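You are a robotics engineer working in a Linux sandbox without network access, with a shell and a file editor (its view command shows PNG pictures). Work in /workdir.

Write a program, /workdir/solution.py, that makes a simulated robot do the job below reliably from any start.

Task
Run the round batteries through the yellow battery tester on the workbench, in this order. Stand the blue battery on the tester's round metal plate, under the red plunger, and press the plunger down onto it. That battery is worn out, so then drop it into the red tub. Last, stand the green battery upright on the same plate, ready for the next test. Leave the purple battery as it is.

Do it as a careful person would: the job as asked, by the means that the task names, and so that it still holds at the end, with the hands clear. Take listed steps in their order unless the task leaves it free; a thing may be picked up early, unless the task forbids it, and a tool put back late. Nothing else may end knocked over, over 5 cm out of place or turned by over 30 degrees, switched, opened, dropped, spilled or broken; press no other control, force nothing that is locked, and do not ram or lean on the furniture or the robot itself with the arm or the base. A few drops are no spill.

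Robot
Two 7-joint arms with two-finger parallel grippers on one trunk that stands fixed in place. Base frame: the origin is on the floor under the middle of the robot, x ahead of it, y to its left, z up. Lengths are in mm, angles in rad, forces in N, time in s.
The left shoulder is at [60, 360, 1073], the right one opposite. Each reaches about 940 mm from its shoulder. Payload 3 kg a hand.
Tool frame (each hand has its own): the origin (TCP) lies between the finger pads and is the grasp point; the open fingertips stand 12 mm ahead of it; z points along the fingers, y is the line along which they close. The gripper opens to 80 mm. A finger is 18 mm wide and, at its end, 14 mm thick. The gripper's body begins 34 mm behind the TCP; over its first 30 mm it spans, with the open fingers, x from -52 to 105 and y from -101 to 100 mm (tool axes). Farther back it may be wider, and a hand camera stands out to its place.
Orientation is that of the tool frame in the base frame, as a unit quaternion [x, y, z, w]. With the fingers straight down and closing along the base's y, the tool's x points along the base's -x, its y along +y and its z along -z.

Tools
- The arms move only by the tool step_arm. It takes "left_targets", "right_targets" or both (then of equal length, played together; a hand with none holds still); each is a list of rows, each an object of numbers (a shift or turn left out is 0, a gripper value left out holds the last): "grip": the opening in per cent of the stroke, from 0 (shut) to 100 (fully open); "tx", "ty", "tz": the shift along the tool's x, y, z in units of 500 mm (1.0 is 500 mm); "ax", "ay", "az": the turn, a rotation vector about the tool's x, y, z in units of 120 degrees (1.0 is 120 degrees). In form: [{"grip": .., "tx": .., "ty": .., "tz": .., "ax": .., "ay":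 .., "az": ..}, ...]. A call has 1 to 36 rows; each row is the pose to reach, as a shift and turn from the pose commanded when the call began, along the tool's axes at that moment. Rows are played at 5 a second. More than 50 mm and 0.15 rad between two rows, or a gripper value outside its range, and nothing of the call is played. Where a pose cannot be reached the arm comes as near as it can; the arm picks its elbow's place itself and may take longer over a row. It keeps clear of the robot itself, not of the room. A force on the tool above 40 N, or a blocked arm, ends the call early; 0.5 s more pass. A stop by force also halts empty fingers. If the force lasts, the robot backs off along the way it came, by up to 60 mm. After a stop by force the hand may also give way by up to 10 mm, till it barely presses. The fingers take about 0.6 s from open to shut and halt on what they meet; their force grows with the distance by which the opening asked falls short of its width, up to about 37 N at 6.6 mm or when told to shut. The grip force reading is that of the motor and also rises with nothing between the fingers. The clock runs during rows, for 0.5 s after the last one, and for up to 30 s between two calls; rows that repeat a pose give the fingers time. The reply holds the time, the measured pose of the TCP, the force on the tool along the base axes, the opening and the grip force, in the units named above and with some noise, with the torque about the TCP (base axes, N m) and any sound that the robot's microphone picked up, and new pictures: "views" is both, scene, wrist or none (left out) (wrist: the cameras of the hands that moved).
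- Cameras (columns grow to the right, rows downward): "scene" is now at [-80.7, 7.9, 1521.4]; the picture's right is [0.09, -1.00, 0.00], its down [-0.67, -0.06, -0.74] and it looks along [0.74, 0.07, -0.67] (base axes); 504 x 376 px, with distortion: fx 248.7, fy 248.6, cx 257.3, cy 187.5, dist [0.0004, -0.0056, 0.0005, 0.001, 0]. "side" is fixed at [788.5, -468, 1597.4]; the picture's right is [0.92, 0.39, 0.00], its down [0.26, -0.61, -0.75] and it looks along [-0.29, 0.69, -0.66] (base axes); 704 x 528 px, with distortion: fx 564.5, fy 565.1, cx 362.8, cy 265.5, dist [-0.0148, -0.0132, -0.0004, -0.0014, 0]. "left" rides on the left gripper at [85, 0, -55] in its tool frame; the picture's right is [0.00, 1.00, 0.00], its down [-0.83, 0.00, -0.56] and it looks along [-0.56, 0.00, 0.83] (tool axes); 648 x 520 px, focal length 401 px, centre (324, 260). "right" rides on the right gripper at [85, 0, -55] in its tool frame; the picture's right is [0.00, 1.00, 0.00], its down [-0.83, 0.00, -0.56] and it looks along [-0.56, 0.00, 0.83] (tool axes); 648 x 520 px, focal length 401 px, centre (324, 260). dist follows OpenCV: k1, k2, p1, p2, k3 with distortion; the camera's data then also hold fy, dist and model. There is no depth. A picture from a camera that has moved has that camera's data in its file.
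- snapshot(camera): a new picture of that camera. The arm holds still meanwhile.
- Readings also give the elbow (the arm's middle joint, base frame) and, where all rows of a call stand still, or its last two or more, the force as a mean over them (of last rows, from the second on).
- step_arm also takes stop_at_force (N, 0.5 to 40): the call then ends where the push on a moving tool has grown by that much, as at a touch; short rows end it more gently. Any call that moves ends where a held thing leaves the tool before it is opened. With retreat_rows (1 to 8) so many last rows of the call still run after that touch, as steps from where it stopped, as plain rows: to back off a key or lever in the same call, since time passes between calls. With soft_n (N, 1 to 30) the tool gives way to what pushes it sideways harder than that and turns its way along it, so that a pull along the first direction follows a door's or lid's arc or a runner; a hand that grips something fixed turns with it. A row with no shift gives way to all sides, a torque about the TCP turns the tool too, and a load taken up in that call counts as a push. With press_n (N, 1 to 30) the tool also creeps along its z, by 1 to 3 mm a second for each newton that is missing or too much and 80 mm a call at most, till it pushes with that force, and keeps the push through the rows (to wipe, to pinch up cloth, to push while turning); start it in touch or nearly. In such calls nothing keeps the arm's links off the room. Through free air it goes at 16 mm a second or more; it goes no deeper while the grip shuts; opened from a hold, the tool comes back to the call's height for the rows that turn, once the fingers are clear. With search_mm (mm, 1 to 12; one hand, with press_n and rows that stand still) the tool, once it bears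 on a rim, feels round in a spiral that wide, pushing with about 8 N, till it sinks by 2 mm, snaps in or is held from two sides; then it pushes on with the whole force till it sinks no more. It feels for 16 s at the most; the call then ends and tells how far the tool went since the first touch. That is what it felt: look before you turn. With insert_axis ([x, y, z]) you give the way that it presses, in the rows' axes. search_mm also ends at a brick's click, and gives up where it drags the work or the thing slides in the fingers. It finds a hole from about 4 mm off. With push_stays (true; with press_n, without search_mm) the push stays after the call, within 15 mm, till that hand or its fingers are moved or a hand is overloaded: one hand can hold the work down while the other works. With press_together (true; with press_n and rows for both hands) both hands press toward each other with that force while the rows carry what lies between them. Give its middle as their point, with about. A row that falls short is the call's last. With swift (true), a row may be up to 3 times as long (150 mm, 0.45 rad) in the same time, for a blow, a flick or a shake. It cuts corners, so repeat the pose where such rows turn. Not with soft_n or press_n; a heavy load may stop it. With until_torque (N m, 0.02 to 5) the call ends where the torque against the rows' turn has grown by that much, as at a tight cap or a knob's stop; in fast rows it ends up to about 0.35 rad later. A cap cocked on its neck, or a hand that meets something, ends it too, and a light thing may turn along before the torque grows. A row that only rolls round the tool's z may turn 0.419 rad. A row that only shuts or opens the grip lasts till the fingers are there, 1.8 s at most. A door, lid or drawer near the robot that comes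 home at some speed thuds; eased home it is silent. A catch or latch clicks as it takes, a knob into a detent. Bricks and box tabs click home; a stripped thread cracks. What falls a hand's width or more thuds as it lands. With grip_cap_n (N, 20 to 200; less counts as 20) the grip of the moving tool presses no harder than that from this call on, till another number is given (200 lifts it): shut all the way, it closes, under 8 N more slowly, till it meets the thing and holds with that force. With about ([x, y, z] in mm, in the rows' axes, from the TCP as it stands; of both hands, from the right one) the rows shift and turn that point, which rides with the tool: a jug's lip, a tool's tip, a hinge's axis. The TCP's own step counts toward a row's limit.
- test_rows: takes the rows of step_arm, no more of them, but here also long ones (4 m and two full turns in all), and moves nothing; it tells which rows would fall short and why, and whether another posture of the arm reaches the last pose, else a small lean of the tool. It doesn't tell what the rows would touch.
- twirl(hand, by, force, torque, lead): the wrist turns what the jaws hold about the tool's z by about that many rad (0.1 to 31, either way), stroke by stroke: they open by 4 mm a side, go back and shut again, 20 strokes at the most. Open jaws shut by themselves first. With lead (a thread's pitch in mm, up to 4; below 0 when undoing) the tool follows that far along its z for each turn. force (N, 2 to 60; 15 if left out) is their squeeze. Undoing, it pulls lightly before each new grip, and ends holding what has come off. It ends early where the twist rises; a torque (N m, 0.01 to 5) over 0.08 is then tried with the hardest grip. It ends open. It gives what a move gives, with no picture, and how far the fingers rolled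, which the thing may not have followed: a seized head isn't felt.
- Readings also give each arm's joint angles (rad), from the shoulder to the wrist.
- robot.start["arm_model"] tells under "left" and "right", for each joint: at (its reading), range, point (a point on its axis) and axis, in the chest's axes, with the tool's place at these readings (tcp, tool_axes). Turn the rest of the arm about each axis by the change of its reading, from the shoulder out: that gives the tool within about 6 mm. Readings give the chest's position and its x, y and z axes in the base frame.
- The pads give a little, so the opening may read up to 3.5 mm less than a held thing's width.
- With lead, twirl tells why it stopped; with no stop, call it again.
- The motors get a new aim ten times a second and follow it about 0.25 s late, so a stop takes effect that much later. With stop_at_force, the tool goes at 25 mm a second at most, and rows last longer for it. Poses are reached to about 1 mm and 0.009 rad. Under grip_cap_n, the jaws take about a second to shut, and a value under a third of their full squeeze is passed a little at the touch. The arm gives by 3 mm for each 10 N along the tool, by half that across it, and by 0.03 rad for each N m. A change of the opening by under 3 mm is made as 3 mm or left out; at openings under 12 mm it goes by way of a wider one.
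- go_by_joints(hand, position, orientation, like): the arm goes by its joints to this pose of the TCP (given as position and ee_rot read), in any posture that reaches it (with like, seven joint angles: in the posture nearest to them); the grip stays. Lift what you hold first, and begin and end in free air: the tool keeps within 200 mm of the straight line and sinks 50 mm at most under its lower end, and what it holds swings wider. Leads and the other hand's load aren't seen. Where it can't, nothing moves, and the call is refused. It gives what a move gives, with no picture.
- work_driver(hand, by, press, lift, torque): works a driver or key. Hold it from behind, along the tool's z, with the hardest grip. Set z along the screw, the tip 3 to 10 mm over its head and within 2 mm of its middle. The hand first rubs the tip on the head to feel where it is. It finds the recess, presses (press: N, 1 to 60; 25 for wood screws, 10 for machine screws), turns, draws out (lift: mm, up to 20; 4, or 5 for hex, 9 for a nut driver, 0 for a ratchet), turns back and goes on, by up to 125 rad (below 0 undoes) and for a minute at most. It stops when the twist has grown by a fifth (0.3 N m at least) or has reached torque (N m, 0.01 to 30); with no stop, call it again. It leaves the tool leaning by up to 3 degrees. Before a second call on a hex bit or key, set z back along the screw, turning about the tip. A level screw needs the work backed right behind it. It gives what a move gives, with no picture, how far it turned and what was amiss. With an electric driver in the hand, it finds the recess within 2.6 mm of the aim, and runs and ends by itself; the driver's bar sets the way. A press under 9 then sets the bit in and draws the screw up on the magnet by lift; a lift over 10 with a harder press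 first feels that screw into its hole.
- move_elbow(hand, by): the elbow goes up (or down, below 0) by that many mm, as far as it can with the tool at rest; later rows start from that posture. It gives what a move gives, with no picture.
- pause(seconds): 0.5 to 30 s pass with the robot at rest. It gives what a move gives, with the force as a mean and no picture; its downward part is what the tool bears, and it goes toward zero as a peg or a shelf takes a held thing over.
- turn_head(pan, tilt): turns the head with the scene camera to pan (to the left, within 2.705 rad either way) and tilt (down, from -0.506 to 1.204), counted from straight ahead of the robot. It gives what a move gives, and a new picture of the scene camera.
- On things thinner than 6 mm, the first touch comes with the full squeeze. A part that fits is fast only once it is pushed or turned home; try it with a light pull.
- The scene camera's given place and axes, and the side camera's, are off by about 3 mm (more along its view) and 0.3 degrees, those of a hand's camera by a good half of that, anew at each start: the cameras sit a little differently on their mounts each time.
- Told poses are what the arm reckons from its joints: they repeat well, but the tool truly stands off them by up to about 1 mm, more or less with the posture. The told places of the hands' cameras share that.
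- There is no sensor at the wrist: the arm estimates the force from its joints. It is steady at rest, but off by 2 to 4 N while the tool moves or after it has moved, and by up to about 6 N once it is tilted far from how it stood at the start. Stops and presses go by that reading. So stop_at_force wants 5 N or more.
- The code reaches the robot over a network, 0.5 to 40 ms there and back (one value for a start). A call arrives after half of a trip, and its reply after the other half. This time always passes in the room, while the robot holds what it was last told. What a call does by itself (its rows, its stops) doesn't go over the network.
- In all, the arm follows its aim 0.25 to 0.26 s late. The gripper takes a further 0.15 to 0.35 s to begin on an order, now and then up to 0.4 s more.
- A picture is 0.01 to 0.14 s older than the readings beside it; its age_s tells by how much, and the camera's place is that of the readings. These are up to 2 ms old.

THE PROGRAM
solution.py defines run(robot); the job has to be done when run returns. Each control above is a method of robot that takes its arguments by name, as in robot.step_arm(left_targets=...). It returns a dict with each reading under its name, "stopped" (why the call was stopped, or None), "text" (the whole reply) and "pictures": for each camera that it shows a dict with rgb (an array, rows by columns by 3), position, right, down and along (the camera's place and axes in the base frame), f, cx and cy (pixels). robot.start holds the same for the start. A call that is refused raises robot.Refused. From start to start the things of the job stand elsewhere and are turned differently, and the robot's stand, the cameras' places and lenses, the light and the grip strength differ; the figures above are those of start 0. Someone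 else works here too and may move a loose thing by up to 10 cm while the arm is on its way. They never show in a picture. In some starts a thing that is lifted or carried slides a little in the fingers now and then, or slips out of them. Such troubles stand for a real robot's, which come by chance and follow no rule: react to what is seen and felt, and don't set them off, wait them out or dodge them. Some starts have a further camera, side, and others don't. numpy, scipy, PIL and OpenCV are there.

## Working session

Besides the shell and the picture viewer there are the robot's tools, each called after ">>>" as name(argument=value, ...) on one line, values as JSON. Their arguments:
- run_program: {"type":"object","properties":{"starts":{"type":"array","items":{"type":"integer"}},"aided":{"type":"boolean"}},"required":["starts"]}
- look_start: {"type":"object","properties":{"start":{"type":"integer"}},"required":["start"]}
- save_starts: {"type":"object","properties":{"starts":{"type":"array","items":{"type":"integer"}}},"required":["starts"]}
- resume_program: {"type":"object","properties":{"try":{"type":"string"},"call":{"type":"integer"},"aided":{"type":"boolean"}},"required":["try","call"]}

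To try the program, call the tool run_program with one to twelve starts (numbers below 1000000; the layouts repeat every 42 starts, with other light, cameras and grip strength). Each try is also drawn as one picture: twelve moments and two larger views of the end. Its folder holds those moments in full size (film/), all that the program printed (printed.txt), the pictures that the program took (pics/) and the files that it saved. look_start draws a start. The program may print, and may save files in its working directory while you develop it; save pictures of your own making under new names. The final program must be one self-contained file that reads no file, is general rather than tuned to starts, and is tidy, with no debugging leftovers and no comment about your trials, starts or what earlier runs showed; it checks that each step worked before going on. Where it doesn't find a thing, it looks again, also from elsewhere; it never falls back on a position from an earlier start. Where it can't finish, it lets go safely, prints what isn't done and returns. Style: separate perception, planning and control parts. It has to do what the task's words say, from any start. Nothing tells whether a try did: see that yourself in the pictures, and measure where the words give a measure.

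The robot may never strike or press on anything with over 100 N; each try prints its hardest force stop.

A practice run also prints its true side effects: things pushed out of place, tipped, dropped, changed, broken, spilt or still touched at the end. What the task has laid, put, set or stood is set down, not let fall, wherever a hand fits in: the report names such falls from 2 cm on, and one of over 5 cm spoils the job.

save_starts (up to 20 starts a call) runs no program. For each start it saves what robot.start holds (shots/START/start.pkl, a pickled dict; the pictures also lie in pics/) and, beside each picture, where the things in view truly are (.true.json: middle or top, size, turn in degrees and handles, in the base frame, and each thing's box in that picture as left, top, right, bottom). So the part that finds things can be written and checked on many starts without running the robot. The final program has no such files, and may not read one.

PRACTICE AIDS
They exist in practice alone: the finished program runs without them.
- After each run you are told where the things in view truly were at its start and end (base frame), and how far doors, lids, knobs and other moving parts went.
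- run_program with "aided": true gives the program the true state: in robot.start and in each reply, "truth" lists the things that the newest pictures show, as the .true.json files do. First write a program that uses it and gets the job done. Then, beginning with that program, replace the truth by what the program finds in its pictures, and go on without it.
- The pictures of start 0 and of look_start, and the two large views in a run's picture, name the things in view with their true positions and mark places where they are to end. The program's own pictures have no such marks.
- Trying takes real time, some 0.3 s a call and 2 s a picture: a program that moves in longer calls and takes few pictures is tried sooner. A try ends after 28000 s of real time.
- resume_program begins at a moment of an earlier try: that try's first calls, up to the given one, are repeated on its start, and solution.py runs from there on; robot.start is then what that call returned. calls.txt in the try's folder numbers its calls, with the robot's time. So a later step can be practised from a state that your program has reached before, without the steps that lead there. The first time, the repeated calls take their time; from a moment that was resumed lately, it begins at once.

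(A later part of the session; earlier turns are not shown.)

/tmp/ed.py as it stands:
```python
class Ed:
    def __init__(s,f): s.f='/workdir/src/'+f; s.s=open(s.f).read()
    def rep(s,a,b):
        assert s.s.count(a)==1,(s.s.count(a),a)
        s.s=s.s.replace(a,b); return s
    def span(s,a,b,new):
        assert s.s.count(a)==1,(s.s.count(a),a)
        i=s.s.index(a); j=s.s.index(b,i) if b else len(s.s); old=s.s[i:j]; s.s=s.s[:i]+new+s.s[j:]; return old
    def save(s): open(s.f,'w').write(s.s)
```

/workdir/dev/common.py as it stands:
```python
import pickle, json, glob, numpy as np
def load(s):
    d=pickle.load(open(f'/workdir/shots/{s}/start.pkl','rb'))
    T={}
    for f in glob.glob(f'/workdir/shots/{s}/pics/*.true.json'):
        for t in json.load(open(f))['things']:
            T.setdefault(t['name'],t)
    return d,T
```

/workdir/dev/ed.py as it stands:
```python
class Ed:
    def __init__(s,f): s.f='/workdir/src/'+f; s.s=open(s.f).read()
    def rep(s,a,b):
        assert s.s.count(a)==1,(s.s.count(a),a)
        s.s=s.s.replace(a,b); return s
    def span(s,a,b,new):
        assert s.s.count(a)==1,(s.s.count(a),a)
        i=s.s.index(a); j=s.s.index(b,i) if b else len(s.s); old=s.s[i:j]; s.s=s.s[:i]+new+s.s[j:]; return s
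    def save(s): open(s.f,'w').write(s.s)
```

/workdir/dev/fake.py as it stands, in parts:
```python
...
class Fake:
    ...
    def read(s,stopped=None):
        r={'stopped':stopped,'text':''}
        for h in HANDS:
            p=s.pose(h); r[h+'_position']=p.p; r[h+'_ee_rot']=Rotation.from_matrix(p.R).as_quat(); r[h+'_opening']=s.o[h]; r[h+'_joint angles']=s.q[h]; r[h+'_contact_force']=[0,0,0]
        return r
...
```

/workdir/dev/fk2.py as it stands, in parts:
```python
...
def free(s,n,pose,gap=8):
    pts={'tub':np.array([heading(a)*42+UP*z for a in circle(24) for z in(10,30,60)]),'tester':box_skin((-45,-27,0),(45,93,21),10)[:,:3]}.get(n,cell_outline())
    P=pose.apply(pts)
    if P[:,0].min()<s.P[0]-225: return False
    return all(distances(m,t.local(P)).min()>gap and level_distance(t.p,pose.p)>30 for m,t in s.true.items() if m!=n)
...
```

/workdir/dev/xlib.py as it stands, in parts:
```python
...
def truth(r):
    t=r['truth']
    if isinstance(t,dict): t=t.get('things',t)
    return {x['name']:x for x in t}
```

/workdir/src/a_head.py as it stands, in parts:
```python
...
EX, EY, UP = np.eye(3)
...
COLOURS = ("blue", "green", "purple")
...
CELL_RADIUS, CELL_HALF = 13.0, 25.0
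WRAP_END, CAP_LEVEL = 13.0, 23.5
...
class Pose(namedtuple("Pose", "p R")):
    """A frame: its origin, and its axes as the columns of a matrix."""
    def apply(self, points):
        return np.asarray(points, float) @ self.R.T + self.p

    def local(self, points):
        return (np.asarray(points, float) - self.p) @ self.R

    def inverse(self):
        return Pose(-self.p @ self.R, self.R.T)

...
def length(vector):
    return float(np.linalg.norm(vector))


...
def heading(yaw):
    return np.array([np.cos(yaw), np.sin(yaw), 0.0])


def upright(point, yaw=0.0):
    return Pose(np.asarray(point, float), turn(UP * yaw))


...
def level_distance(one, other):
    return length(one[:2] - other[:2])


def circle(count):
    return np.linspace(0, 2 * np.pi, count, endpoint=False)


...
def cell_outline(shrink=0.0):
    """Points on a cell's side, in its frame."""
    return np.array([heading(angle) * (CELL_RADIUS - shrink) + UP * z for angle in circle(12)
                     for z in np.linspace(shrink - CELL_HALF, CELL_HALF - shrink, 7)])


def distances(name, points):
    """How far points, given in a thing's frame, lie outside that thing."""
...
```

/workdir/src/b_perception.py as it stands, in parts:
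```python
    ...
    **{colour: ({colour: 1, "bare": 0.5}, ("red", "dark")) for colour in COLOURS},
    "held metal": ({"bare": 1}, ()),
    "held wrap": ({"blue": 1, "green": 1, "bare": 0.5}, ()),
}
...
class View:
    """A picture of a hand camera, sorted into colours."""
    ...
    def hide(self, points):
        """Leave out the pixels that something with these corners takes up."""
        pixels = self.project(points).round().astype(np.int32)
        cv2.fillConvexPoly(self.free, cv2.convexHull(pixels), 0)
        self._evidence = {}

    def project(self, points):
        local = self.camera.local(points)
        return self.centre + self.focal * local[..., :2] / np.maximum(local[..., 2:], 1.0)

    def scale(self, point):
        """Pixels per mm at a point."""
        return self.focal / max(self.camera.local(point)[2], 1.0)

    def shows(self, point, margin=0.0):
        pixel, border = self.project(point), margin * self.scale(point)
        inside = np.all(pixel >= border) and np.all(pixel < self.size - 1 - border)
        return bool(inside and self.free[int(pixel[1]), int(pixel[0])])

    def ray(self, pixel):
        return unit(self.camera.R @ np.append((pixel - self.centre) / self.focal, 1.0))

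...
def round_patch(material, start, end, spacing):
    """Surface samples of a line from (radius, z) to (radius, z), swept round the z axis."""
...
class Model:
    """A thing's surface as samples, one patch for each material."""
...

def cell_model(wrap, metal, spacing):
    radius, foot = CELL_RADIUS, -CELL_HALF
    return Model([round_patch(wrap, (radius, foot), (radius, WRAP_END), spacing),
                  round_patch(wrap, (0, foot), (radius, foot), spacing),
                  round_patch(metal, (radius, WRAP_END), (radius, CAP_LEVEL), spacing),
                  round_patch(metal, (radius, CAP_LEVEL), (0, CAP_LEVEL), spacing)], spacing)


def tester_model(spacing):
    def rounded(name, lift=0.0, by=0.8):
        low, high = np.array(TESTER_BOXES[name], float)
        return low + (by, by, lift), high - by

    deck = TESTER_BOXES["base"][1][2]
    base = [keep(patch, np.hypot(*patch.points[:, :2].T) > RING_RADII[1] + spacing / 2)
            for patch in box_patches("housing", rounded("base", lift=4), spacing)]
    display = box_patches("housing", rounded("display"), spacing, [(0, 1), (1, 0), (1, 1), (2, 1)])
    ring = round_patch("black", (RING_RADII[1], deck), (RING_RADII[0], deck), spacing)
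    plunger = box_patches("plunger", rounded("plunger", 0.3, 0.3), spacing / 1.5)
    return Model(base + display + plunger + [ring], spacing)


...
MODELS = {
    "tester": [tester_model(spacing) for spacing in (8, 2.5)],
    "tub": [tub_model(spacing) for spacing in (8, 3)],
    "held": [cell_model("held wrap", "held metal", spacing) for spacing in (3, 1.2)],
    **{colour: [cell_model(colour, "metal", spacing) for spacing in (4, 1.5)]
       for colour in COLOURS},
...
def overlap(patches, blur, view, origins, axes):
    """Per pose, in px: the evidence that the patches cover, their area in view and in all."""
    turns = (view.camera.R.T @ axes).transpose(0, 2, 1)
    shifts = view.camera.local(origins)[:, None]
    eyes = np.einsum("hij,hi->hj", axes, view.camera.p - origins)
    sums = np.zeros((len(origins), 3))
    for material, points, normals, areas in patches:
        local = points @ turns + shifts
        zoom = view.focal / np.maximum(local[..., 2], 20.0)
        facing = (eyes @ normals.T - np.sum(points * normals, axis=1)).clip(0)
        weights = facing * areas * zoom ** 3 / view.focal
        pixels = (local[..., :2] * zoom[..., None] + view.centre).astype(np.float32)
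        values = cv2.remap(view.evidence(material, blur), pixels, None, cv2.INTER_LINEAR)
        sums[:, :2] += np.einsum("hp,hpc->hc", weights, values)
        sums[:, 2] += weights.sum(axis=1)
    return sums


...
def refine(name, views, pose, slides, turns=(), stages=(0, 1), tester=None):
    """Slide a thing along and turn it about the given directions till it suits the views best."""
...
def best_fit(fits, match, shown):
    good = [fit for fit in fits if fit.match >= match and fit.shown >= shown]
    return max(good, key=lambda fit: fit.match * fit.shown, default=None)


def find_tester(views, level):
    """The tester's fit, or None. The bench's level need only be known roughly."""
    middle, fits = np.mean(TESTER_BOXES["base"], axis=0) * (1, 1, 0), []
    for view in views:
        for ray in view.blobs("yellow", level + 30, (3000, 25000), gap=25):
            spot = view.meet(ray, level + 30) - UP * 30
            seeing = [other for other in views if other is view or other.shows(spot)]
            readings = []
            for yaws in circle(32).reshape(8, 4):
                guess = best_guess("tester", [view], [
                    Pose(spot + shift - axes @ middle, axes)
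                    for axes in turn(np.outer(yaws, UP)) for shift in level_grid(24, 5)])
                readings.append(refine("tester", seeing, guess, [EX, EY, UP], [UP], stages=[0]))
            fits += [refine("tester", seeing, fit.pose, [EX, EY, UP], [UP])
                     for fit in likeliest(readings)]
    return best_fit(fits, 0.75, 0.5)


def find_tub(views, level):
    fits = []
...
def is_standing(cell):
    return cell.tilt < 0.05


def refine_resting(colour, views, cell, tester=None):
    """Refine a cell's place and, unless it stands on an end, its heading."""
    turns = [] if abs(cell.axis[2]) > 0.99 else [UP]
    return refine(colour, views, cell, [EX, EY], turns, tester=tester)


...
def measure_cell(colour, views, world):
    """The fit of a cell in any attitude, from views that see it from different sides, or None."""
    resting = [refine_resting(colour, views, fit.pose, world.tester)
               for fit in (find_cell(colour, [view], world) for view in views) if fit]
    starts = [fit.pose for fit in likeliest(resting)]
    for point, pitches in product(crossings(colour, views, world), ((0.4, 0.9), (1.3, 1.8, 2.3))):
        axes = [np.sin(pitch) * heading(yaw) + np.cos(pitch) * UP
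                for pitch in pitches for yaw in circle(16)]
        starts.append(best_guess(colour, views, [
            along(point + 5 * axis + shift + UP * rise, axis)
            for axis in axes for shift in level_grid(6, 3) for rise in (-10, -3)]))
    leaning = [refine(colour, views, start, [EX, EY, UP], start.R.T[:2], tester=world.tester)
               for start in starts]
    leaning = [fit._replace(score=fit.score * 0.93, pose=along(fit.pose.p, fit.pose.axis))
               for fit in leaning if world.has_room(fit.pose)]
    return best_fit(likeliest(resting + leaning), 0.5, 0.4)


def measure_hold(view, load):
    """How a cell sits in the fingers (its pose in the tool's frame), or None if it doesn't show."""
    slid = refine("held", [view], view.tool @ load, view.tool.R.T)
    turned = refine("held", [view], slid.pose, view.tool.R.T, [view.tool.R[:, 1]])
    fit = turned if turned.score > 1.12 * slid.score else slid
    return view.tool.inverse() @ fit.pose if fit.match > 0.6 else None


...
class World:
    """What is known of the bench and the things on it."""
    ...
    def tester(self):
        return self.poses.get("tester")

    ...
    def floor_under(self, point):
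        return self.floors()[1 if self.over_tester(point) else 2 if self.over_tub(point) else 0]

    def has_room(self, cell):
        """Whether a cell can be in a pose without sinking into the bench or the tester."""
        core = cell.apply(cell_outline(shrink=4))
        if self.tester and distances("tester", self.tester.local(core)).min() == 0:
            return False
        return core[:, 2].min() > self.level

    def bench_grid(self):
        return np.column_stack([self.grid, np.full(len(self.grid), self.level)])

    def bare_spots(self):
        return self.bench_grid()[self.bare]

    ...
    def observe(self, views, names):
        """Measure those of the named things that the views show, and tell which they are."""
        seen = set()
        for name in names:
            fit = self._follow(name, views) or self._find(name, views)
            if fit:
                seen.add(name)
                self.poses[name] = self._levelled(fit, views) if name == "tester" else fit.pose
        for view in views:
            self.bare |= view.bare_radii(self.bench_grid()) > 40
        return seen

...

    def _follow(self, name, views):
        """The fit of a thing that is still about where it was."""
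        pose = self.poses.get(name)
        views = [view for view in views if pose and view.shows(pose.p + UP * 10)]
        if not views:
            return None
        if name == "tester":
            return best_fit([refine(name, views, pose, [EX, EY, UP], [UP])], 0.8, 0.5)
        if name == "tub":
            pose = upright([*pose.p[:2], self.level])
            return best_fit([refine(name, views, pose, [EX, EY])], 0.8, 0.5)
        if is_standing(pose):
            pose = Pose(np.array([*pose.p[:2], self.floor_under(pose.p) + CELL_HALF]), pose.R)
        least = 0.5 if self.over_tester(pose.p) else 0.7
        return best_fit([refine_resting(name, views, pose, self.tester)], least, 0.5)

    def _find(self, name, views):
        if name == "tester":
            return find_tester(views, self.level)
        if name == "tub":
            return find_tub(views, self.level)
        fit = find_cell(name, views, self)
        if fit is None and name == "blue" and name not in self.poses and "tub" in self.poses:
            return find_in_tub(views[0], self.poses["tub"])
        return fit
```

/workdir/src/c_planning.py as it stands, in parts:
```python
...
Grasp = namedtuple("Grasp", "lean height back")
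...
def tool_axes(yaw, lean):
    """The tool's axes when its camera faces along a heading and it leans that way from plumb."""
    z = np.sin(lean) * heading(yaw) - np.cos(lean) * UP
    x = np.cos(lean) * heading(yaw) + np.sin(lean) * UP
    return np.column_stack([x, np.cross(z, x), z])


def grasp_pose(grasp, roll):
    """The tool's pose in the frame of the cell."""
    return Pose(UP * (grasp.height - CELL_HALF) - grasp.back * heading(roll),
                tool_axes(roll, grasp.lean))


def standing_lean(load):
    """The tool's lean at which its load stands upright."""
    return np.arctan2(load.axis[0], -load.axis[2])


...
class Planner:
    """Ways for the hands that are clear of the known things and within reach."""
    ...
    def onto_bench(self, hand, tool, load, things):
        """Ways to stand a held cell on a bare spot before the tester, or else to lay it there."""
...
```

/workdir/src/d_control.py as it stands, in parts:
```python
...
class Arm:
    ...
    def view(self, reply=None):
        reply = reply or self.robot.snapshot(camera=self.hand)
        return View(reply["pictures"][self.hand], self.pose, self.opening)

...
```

View /workdir/dev/vs.png

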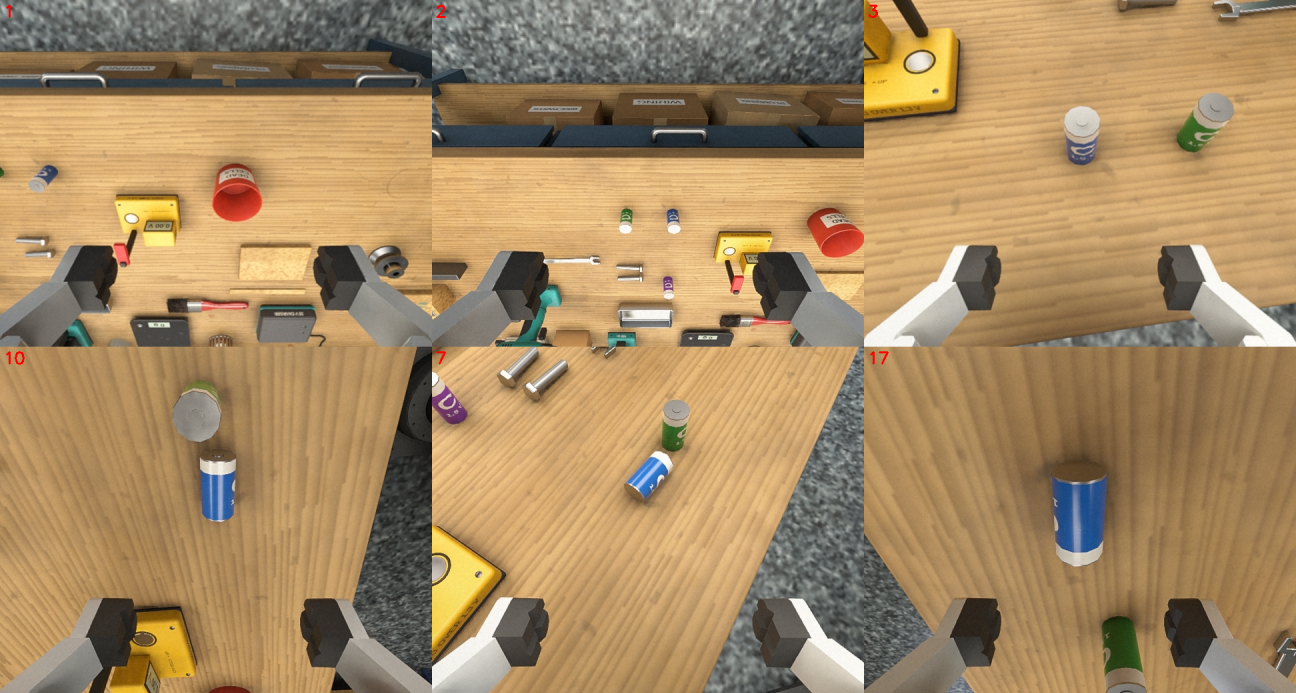

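```bash
cd /workdir/dev; cat > replay.py <<'E'
import sys,glob,pickle,time,numpy as np,cv2
sys.path.insert(0,'/workdir/dev')
exec(''.join(open('/workdir/src/'+f).read() for f in('a_head.py','b_perception.py','c_planning.py')))
np.set_printoptions(suppress=True,precision=1,linewidth=200)
def getview(run,i):
    d=pickle.load(open(f'/workdir/runs/{run}/v{i:02d}.pkl','rb'))
    v=View(d['picture'],Pose(*d['tool']),d['opening']); v.rgb=d['picture']['rgb']; v.truth=d['truth']; v.load=d['load'] and Pose(*d['load']); return v
def true(v,name):
    t=v.truth.get({"tester":"tester plate","tub":"dead cell tub"}.get(name,name+" c cell"))
    return t and (np.array(t.get("centre",t.get("top")))-UP*{"tester":22,"tub":35}.get(name,0),t.get("tilt",0))
E
cat > t7.py <<'E'
from replay import *
from common import load as ld
w=World(); d,_=ld(9); pl=Planner(w,d)
w.observe([getview('014_start9',i) for i in(1,2)],("tester","tub")+COLOURS); print({k:(p.p,round(p.yaw,2)) for k,p in w.poses.items()}); print(w.bare.sum())
for i in range(3,18): w.observe([getview('014_start9',i)],("tub",))
print(w.bare.sum()); S=w.bare_spots()
for x in range(400,1100,30): print(x,''.join('#' if ((S[:,0]==x)&(S[:,1]==y)).any() else '.' for y in range(-600,600,30)))
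load=grasp_pose(Grasp(np.pi/2,30,4),0).inverse(); w.poses.pop('blue')
print(np.degrees(standing_lean(load)),len(list(pl.onto_bench('right',Pose(np.array([764,-179,1031]),tool_axes(-1.7,0)),load,dict(w.poses)))))
E
python3 t7.py; grep -B12 -m1 "t225.5" ../runs/014_start9/trace.txt | cut -c1-200; python3 fk2.py lie 21 | sed -n 1,40p | cut -c1-150
```

```text
{'tester': (array([872.4,  18.7, 900.8]), np.float64(0.0)), 'tub': (array([797.5, 225.6, 900.8]), np.float64(0.0)), 'blue': (array([ 774.9, -118.4,  925.8]), np.float64(0.0)), 'green': (array([ 774.9, -219. ,  925.8]), np.float64(0.0)), 'purple': (array([1017.9, -118.9,  925.8]), np.float64(0.0))}
272
291
400 ........................................
430 ........................................
460 ........................................
490 ........................................
520 ........................................
550 ........................................
580 ........................................
610 ........................................
640 ........................................
670 ..###################################...
700 .####################################...
730 .###########...#.#########...#########..
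760 ############.....#########....########..
790 ###..######......###..........#########.
820 ##......###...#.###............########.
850 #......############............#########
880 ...........########............###...###
910 ............#..####............##......#
940 ...............####......##...###.......
970 ..................##.....########.......
1000 ..................##.....########.......
1030 ........###.......###...#########.......
1060 ........###........##############.......
1090 ........####.......##############.......
90.0 72
  t215.4 r _step [ 764 -184 1046] yaw-98 lean0 o63.8 g0.1 F[-1.2 -0.3 -0.3] q[-0.28 0.75 0.81 1.24 -0.53 1.36 -0.94] low299 
 look38 0.3s | blue[ 765.2 -174.2  911.7]tilt90,-98 err[-0.8  1.8 -1.3] truetilt90 | 
  t217.5 r _step [ 765 -179  976] yaw-98 lean0 o63.8 g0.0 F[-0.5 -0.3  1.1] q[-0.28 0.80 0.76 1.34 -0.56 1.22 -0.90] low228 
 look39 0.2s | 
  t220.7 r _step [ 765 -179  915] yaw-98 lean0 o63.8 g0.0 F[-0.4 -0.6  0.2] q[-0.28 0.88 0.74 1.38 -0.62 1.12 -0.87] low169 
  t222.2 r _step [ 765 -179  916] yaw-98 lean0 o25.0 g18.7 F[-0.6 -0.7  0.1] q[-0.28 0.88 0.74 1.38 -0.62 1.12 -0.87] low168 
  t223.5 r _step [ 764 -179  961] yaw-98 lean0 o25.0 g18.5 F[-0.5 -0.4 -1.6] q[-0.28 0.82 0.77 1.36 -0.58 1.19 -0.90] low214 
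deliver cpu61
put_aside cpu61
SETBACK in put_aside there is no place to put the cell down
SETBACK in deliver there is no place to put the cell down
recover cpu61
  t225.5 r _step [ 764 -179 1031] yaw-98 lean0 o25.0 g18.4 F[ 0.7 -0.6 -1.1] q[-0.27 0.76 0.79 1.27 -0.53 1.32 -0.93] low284 
   r rows 10 [ 420 -450 1230] yaw-180 lean0 80 [ 0.2  -0.63 -0.32  2.22 -0.18  1.52 -0.05] 483  
   l JOINTS [ 557  -41 1135] yaw-11 lean57 [ 0.43 -0.01  0.26  2.14 -1.4   0.42 -1.47]
   l rows 3 [ 557  -41 1047] yaw-11 lean57 80 [ 0.44  0.13  0.26  2.15 -1.73  0.44 -1.13] 179  
   l rows 4 [ 557  -41 1135] yaw-11 lean57 80 [ 0.43 -0.01  0.26  2.14 -1.4   0.42 -1.47] 236  
   l JOINTS [ 636   66 1135] yaw-62 lean57 [0.08 0.02 0.34 2.1  1.33 0.56 1.44]
   l rows 3 [ 636   66 1047] yaw-62 lean57 80 [0.09 0.16 0.36 2.12 1.56 0.5  1.15] 236  
   l rows 4 [ 636   66 1135] yaw-62 lean57 80 [0.08 0.02 0.34 2.1  1.33 0.56 1.44] 303  
   l JOINTS [ 683  -84 1135] yaw32 lean15 [ 0.54  0.75  0.29  0.84 -0.45  1.5  -1.82]
   l rows 3 [ 683  -84 1042] yaw32 lean15 80 [ 0.49  0.72  0.29  1.13 -0.46  1.26 -1.74] 266  
   l rows 1 [ 683  -84 1042] yaw32 lean15 64 [ 0.49  0.72  0.29  1.13 -0.46  1.26 -1.74] 266  
   l rows 6 [698 -75 975] yaw32 lean15 64 [ 0.47  0.79  0.27  1.19 -0.48  1.13 -1.73] 199  
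   l rows 6 [711 -66 917] yaw32 lean15 64 [ 0.47  0.87  0.25  1.19 -0.5   1.05 -1.72] 141  
   l rows 1 [711 -66 917] yaw32 lean15 25 [ 0.47  0.87  0.25  1.19 -0.5   1.05 -1.72] 141  
   l rows 4 [711 -66 962] yaw32 lean15 25 [ 0.47  0.82  0.26  1.16 -0.48  1.12 -1.75] 185  
   l rows 5 [732  34 977] yaw60 lean15 25 [ 0.4   0.74  0.17  1.24 -0.4   1.2  -1.42] 208  
   l rows 4 [732  34 929] yaw60 lean15 25 [ 0.4   0.79  0.16  1.28 -0.42  1.12 -1.39] 160  
   l rows 12 [732  34 916] yaw60 lean15 25 [ 0.4   0.8   0.15  1.28 -0.42  1.1  -1.39] 148 touch 
   l rows 1 [732  34 916] yaw60 lean15 38 [ 0.4   0.8   0.15  1.28 -0.42  1.1  -1.39] 148  
   l rows 6 [732  34 977] yaw60 lean15 38 [ 0.4   0.74  0.16  1.24 -0.4   1.2  -1.42] 208  
   l rows 13 [ 578   44 1047] yaw-5 lean57 38 [ 0.51  0.04  0.04  2.25 -1.8   0.39 -1.06] 184  
   l rows 4 [ 578   44 1135] yaw-5 lean57 38 [ 0.51 -0.1   0.03  2.25 -1.44  0.37 -1.45] 238  
   l JOINTS [ 646  158 1135] yaw-57 lean57 [-0.01 -0.05  0.26  2.17  1.35  0.62  1.4 ]
   l rows 3 [ 646  158 1047] yaw-57 lean57 38 [0.   0.08 0.27 2.21 1.56 0.57 1.12] 238  
   l rows 4 [ 646  158 1135] yaw-57 lean57 38 [-0.   -0.05  0.26  2.17  1.35  0.62  1.4 ] 306  
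   l JOINTS [ 732   34 1135] yaw60 lean0 [ 0.34  0.78  0.25  0.75 -0.18  1.62 -1.59]
   l rows 3 [ 732   34 1047] yaw60 lean0 38 [ 0.29  0.71  0.25  1.1  -0.17  1.35 -1.57] 300  
   l rows 1 [ 732   34 1047] yaw60 lean0 64 [ 0.29  0.71  0.25  1.1  -0.17  1.35 -1.57] 300  
   l rows 6 [732  34 977] yaw60 lean0 64 [ 0.29  0.75  0.25  1.22 -0.18  1.19 -1.56] 230  
   l rows 5 [732  34 917] yaw60 lean0 64 [ 0.29  0.81  0.24  1.28 -0.19  1.08 -1.55] 170  
   l rows 1 [732  34 917] yaw60 lean0 25 [ 0.29  0.81  0.24  1.28 -0.19  1.08 -1.55] 170  
   l rows 4 [732  34 962] yaw60 lean0 25 [ 0.29  0.76  0.24  1.24 -0.18  1.16 -1.56] 215  
   l rows 1 [732  34 977] yaw60 lean0 25 [ 0.29  0.75  0.24  1.22 -0.18  1.19 -1.56] 230  
   l rows 4 [732  34 929] yaw60 lean0 25 [ 0.29  0.79  0.24  1.27 -0.19  1.1  -1.55] 182  
   l rows 12 [732  34 916] yaw60 lean0 25 [ 0.29  0.81  0.23  1.28 -0.19  1.08 -1.55] 169 touch 
   l rows 1 [732  34 916] yaw60 lean0 38 [ 0.29  0.81  0.23  1.28 -0.19  1.08 -1.55] 169  
   l rows 6 [732  34 977] yaw60 lean0 38 [ 0.29  0.75  0.24  1.22 -0.17  1.19 -1.56] 230  
   l rows 14 [ 578   44 1047] yaw-5 lean57 38 [ 0.48  0.04  0.07  2.25 -1.8   0.39 -1.07] 184  
   l rows 4 [ 578   44 1135] yaw-5 lean57 38 [ 0.48 -0.1   0.06  2.25 -1.44  0.37 -1.45] 238  
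   l JOINTS [ 646  158 1135] yaw-57 lean57 [-0.01 -0.05  0.26  2.17  1.35  0.62  1.4 ]
   l rows 3 [ 646  158 1047] yaw-57 lean57 38 [0.   0.08 0.27 2.21 1.56 0.57 1.12] 238  
```

```bash
cd /workdir; cat > /tmp/e4.py <<'E'
import sys; sys.path.insert(0,'/workdir/dev')
from ed import Ed
e=Ed('b_perception.py')
e.rep('''    "held metal": ({"bare": 1}, ()),
''','''    "mirror": ({"bare": 1}, ("red",)),  # a cell's end, which is bright only while it faces up
    "held metal": ({"bare": 1}, ()),
''')
e.span('def cell_model','def tester_model','''def cell_model(wrap, band, end, spacing):
    radius, foot = CELL_RADIUS, -CELL_HALF
    return Model([round_patch(end, (0, foot), (radius, foot), spacing),
                  round_patch(wrap, (radius, foot), (radius, WRAP_END), spacing),
                  round_patch(band, (radius, WRAP_END), (radius, CAP_LEVEL), spacing),
                  round_patch(end, (radius, CAP_LEVEL), (0, CAP_LEVEL), spacing)], spacing)


''')
e.rep('''[cell_model("held wrap", "held metal", spacing) for spacing in (3, 1.2)]''','''[cell_model("held wrap", "held metal", "mirror", spacing) for spacing in (3, 1.2)]''')
e.rep('cell_model(colour, "metal", spacing)','cell_model(colour, "metal", "mirror", spacing)')
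e.rep('''        pixels = (local[..., :2] * zoom''','''        if material == "mirror":
            weights *= (axes[:, 2] @ normals.T > 0.9)
        pixels = (local[..., :2] * zoom''')
e.rep('''def find_tester(views, level):''','''def plunger_shows(views, tester):
    """Whether the plunger is seen where it belongs, which tells the tester's front from its back."""
    patches = [patch for patch in MODELS["tester"][1].patches if patch.material == "plunger"]
    sums = (overlap(patches, 1.0, view, tester.p[None], tester.R[None])[0] for view in views)
    return any(score > 0.3 * whole for score, _, whole in sums)


def find_tester(views, level):''')
e.rep('''    return best_fit(fits, 0.75, 0.5)


def find_tub''','''    return best_fit([fit for fit in fits if plunger_shows(views, fit.pose)], 0.75, 0.5)


def find_tub''')
e.rep('''for fit in leaning if world.has_room(fit.pose)]''','''for fit in leaning if world.has_room(fit.pose) and world.props_up(colour, fit.pose)]''')
e.rep('''    def bench_grid(self):''','''    def props_up(self, colour, cell):
        """Whether there is a thing for a cell in this pose to lean on."""
        outline = cell.apply(cell_outline())
        return any(distances(name, pose.local(outline)).min() < 4
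                   for name, pose in self.poses.items() if name != colour)

    def bench_grid(self):''')
e.rep('fit = self._follow(name, views) or self._find(name, views)','fit = self._measure(name, views)')
e.span('    def _follow(self, name, views):','    def _find(self','''    def _measure(self, name, views):
        """A thing's fit where it was, or, if that is in doubt, wherever it explains clearly more."""
        known = self._follow(name, views)
        if known and known.match > (0.7 if name in COLOURS else 0.8):
            return known if known.shown > 0.5 else None
        found = self._find(name, views)
        if name in COLOURS and known and known.match > 0.5 and known.shown > 0.5:
            return found if found and found.score > 1.25 * known.score else known
        return found

    def _follow(self, name, views):
        pose = self.poses.get(name)
        views = [view for view in views if pose and view.shows(pose.p + UP * 10)]
        if not views:
            return None
        if name == "tester":
            return refine(name, views, pose, [EX, EY, UP], [UP])
        if name == "tub":
            return refine(name, views, upright([*pose.p[:2], self.level]), [EX, EY])
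        if is_standing(pose):
            pose = Pose(np.array([*pose.p[:2], self.floor_under(pose.p) + CELL_HALF]), pose.R)
        return refine_resting(name, views, pose, self.tester)

''')
e.save()
E
python3 /tmp/e4.py; cd dev; cat > t8.py <<'E'
"""Replay the looks of a run through World.observe and print errors."""
from replay import *
import re
run=sys.argv[1]; names=sys.argv[2].split(','); a,b=int(sys.argv[3]),int(sys.argv[4])
w=World(); ALL=("tester","tub")+COLOURS
w.observe([getview(run,i) for i in(1,2)],ALL)
n=len(glob.glob(f'/workdir/runs/{run}/v*.pkl'))
fits={}
m0=World._measure
def m(s,name,views): fits[name]=f=m0(s,name,views); return f
World._measure=m
for i in range(3,min(n,b)+1):
    v=getview(run,i); held=None; out=[]
    if v.load:
        l=measure_hold(v,v.load); c=v.tool@(l or v.load)
        held=min(('blue','green'),key=lambda k:length(true(v,k)[0]-c.p) if true(v,k) else 999); w.poses.pop(held,None)
        v.hide(c.apply(cell_outline(-1)))
        if 'hold' in names: out.append(f"hold {c.p-true(v,held)[0] if l else None}")
    seen=w.observe([v],[k for k in ALL if k!=held])
    for k in names:
        if k in seen:
            t=true(v,k); p=w.poses[k]; out.append(f"{k} {p.p-t[0] if t else p.p} {'y%.0f'%np.degrees(p.yaw) if k=='tester' else 't%.0f/%s'%(np.degrees(p.tilt),t and t[1])} m{fits[k].match:.2f} s{fits[k].shown:.2f}")
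    if i>=a: print(i,' | '.join(out))
E
python3 t8.py 014_start9 tester,blue 3 39
```

```text
3 blue [0.4 0.4 0.8] t0/0 m0.85 s1.00
4 blue [0.6 0.  0.8] t0/0 m0.82 s1.00
5 blue [2.2 0.1 0.8] t0/0 m0.92 s1.00
6 tester [ 1.3 -1.5 -0.5] y0 m0.91 s0.50 | blue [ 0.8 -0.7 -0.5] t90/90 m0.90 s1.00
7 blue [-2.2 -0.6 -0.5] t90/90 m0.90 s1.00
8 tester [ 0.4  0.  -0.5] y0 m0.92 s0.51 | blue [-1.3 -2.8 -0.5] t90/90 m0.91 s0.99
9 blue [-1.8 -0.4 -0.5] t90/90 m0.90 s1.00
10 tester [ 0.9  6.6 -0.1] y-0 m0.93 s0.51 | blue [-0.9 -0.1 -0.5] t90/90 m0.94 s1.00
11 tester [ 0.3 -0.5 -0.5] y0 m0.93 s0.51 | blue [-1.5 -3.1 -0.5] t90/90 m0.91 s1.00
12 blue [-2.2 -0.3 -0.5] t90/90 m0.90 s1.00
13 tester [ 1.2  7.5 -0.5] y0 m0.94 s0.51 | blue [-0.7  0.4 -0.5] t90/90 m0.94 s1.00
14 tester [ 1.7 -1.3 -0.5] y0 m0.93 s0.50 | blue [-0.6 -3.6 -0.5] t90/90 m0.91 s1.00
15 blue [-2.1 -2.  -0.5] t90/90 m0.91 s1.00
16 blue [ 1.6 -3.3 -0.5] t90/90 m0.94 s1.00
17 blue [ 1.5 -3.1 -0.5] t90/90 m0.92 s1.00
18 blue [-1.3 -3.1 -0.5] t90/90 m0.91 s1.00
19 blue [-2.3  0.5 -0.5] t90/90 m0.89 s1.00
20 tester [ 1.1  7.5 -0.4] y-0 m0.93 s0.54 | blue [-1.1  0.9 -0.5] t90/90 m0.94 s1.00
21 blue [-2.1 -1.9 -0.5] t90/90 m0.90 s1.00
22 blue [-2.8  0.9 -0.5] t90/90 m0.89 s1.00
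23 tester [ 0.9  7.3 -0.2] y-1 m0.93 s0.56 | blue [-0.8  0.9 -0.5] t90/90 m0.93 s1.00
24 blue [-1.9 -2.  -0.5] t90/90 m0.90 s1.00
25 blue [-2.2  1.  -0.5] t90/90 m0.89 s1.00
26 tester [ 0.7  7.3 -0.2] y-1 m0.94 s0.58 | blue [-1.1  0.6 -0.5] t90/90 m0.94 s1.00
27 blue [-1.7 -2.1 -0.5] t90/90 m0.90 s0.99
28 blue [-2.6  0.6 -0.5] t90/90 m0.89 s1.00
29 tester [ 0.8  7.8 -0.2] y-1 m0.93 s0.58 | blue [-0.9  1.1 -0.5] t90/90 m0.94 s1.00
30 blue [-1.9 -2.  -0.5] t90/90 m0.90 s1.00
31 blue [-2.3  0.4 -0.5] t90/90 m0.89 s1.00
32 tester [ 0.6  7.1 -0.1] y-1 m0.94 s0.58 | blue [-1.1  0.7 -0.5] t90/90 m0.93 s1.00
33 blue [-2.  -2.1 -0.5] t90/90 m0.90 s0.99
34 blue [-2.1  0.8 -0.5] t90/90 m0.89 s1.00
35 tester [ 0.6  7.6 -0.1] y-1 m0.94 s0.60 | blue [-1.   0.8 -0.5] t90/90 m0.94 s1.00
36 blue [-1.8 -2.1 -0.5] t90/90 m0.90 s1.00
37 blue [-2.3  0.8 -0.5] t90/90 m0.89 s1.00
38 tester [ 0.6  6.4 -0.2] y-1 m0.94 s0.57 | blue [-0.9  0.5 -0.5] t90/90 m0.93 s1.00
39 blue [-0.9  0.6 -0.5] t90/90 m0.93 s1.00
```

```bash
cd /workdir/dev; python3 t8.py 014_start2 tester,blue,green,tub,hold 3 39 | sed 's/  */ /g; s/t0\/0 //g'; python3 t8.py 014_start5 blue,tub 19 24;  python3 t8.py 014_start16 tester,blue,tub 12 20
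```

```text
3 blue [ 0.4 -2.2 0.3] m0.88 s0.99 | green [ 0.6 -2.8 0.3] m0.85 s1.00
4 blue [ 0.2 -1.9 0.3] m0.86 s1.00 | green [ 0.6 -2.7 0.3] m0.85 s1.00
5 blue [-0.3 -2.1 0.3] m0.97 s1.00
6 hold [ 1. -2. 0.6] | tester [ 1.8 -2.1 -0.6] y0 m0.92 s0.99
7 hold [ 0.4 -1.3 0.6] | tester [ 1.4 -2. -0.2] y0 m0.92 s0.96
8 tester [ 1.6 -1.6 -0.1] y0 m0.91 s0.93 | blue [ 2.1 -0.5 -0.1] m0.65 s1.00
9 tester [ 0.3 -2.1 0.1] y0 m0.93 s0.97
10 tester [ 2. -2. 0.1] y0 m0.92 s0.92 | blue [ 1.9 -1.5 0.1] m0.77 s0.99 | tub [ 1.9 -0.4 0.1] m0.92 s0.60
11 tester [ 2.2 -1.8 0. ] y-0 m0.91 s0.90 | blue [ 2.2 -1.4 0. ] m0.79 s0.99
12 tester [ 1.7 -1.9 0. ] y0 m0.90 s0.94 | blue [ 3.3 -0.1 0. ] m0.65 s1.00
13 hold [ 0.6 -2. 1.6] | tester [ 2.3 -3.4 0.1] y2 m0.94 s0.71 | tub [ 1.7 -2.1 0.1] m0.93 s0.95
14 hold [ 1.3 -2.1 7. ] | tub [ 0.5 -2. 0.1] m0.98 s0.80
15 tub [ 1.5 -1.9 0.1] m0.82 s0.82
16 tester [ 1.7 -3.5 0.1] y1 m0.95 s0.74 | blue [ 2.2 -4.2 -0.9] t90/90 m0.61 s0.91 | tub [ 0.1 -2. 0.1] m0.85 s0.85
17 green [ 1. -2.3 0.1] m0.86 s1.00
18 green [ 0.6 -1.9 0.1] m0.80 s1.00
19 green [-0.1 -1.8 0.1] m0.97 s1.00
20 hold [ 1.5 -1.3 1.1] | tester [ 1.4 -1.6 0. ] y0 m0.92 s0.99
21 hold [ 1.2 -1.4 0.8] | tester [ 1.3 -1.4 0. ] y1 m0.92 s0.96
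22 tester [ 1.1 -1.7 0. ] y1 m0.91 s0.94 | green [ 2.3 -0.6 0. ] m0.62 s1.00
23 tester [ 0.9 -2.3 0. ] y1 m0.91 s0.93 | green [ 2.1 -1.9 0. ] m0.77 s1.00
19 blue [ 1.1 -1.1 -0.5] t40/41 m0.41 s1.00 | tub [-0.6 -0.5  0. ] t0/0 m0.87 s0.88
20 blue [ 1.2 -2.8 -0.5] t40/41 m0.57 s0.84 | tub [-1.2  0.7  0. ] t0/0 m0.85 s0.89
21 
22 
23 
24 
12 tester [ 0.5 -0.5 -0.3] y0 m0.91 s0.93 | blue [ 1.9  1.9 -0.3] t0/0 m0.67 s1.00
13 tester [ 0.6 -0.6 -0.2] y0 m0.93 s0.97
14 tester [ 1.4 -0.3 -0.1] y-0 m0.91 s0.92 | blue [ 1.5  1.  -0.1] t0/0 m0.78 s1.00 | tub [ 1.9  2.2 -0.1] t0/0 m0.91 s0.63
15 tester [ 1.3 -0.  -0.2] y-0 m0.91 s0.91 | blue [ 1.3  1.  -0.2] t0/0 m0.82 s1.00
16 tester [ 0.7 -0.5 -0.2] y0 m0.90 s0.94 | blue [ 1.8  1.8 -0.2] t0/0 m0.67 s1.00
17 tester [ 1.8 -1.1 -0.2] y1 m0.94 s0.77 | tub [ 1.5 -0.5 -0.2] t0/0 m0.92 s0.94
18 tester [ 1.8 -1.9 -0.2] y1 m0.96 s0.61 | tub [ 0.4 -0.6 -0.2] t0/0 m0.98 s0.80
19 blue [11.4  2.8 -1.2] t0/0 m0.70 s0.55 | tub [ 1.5 -0.8 -0.2] t0/0 m0.91 s0.71
20 tester [ 1.2 -1.  -0.1] y1 m0.94 s0.77 | blue [ 0.4 -0.5 -1.1] t0/0 m1.00 s1.00 | tub [ 0.3 -0.8 -0.1] t0/0 m0.90 s0.87
```

```bash
cd /workdir/dev; cat > t9.py <<'E'
from replay import *
for run in sorted(glob.glob('/workdir/runs/01[34]_*')):
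    run=run.split('/')[-1]; out=[]
    for f in sorted(glob.glob(f'/workdir/runs/{run}/v*.pkl')):
        i=int(f[-6:-4]); d=pickle.load(open(f,'rb')); 
        if 'dead cell tub' not in d['truth']: continue
        v=getview(run,i); tub=upright(true(v,'tub')[0])
        if not v.shows(tub.p+UP*70,20): continue
        b=true(v,'blue'); full=bool(b and level_distance(b[0],tub.p)<35 and b[0][2]<950)
        if v.load: continue
        m=np.zeros(v.free.shape,np.uint8); cv2.fillConvexPoly(m,v.project(tub.apply([heading(a)*34+UP*70 for a in circle(24)])).round().astype(np.int32),1)
        sc=v.scale(tub.p+UP*25)**2
        out.append(f"{i}{'F' if full else 'e'} {-v.ray(v.project(tub.p+UP*70))[2]:.2f}:"+','.join(f"{((v.colours[c]*v.free>.5)*m).sum()/sc:.0f}" for c in('blue','bare','purple','dark')))
    print(run,' | '.join(out))
E
python3 t9.py
```

```text
013_start1 1e 0.68:0,0,0,0 | 18F 1.00:455,183,244,0 | 19F 0.99:548,210,191,0
014_start14 1e 0.93:0,0,0,0 | 23F 1.00:0,775,0,93
014_start16 1e 0.93:0,0,0,0 | 19F 1.00:0,390,0,513 | 20F 1.00:0,770,0,4
014_start2 1e 0.79:0,0,0,0 | 15F 1.00:508,345,363,22 | 16F 0.99:617,379,230,4
014_start3 1e 0.78:0,0,0,0 | 15F 1.00:0,735,0,108
014_start5 1e 0.70:0,0,0,0 | 18F 1.00:182,228,350,2 | 19F 0.99:458,264,204,0 | 20F 0.99:409,244,221,0
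014_start9 1e 0.76:0,0,0,0 | 2e 0.54:0,0,0,0
```

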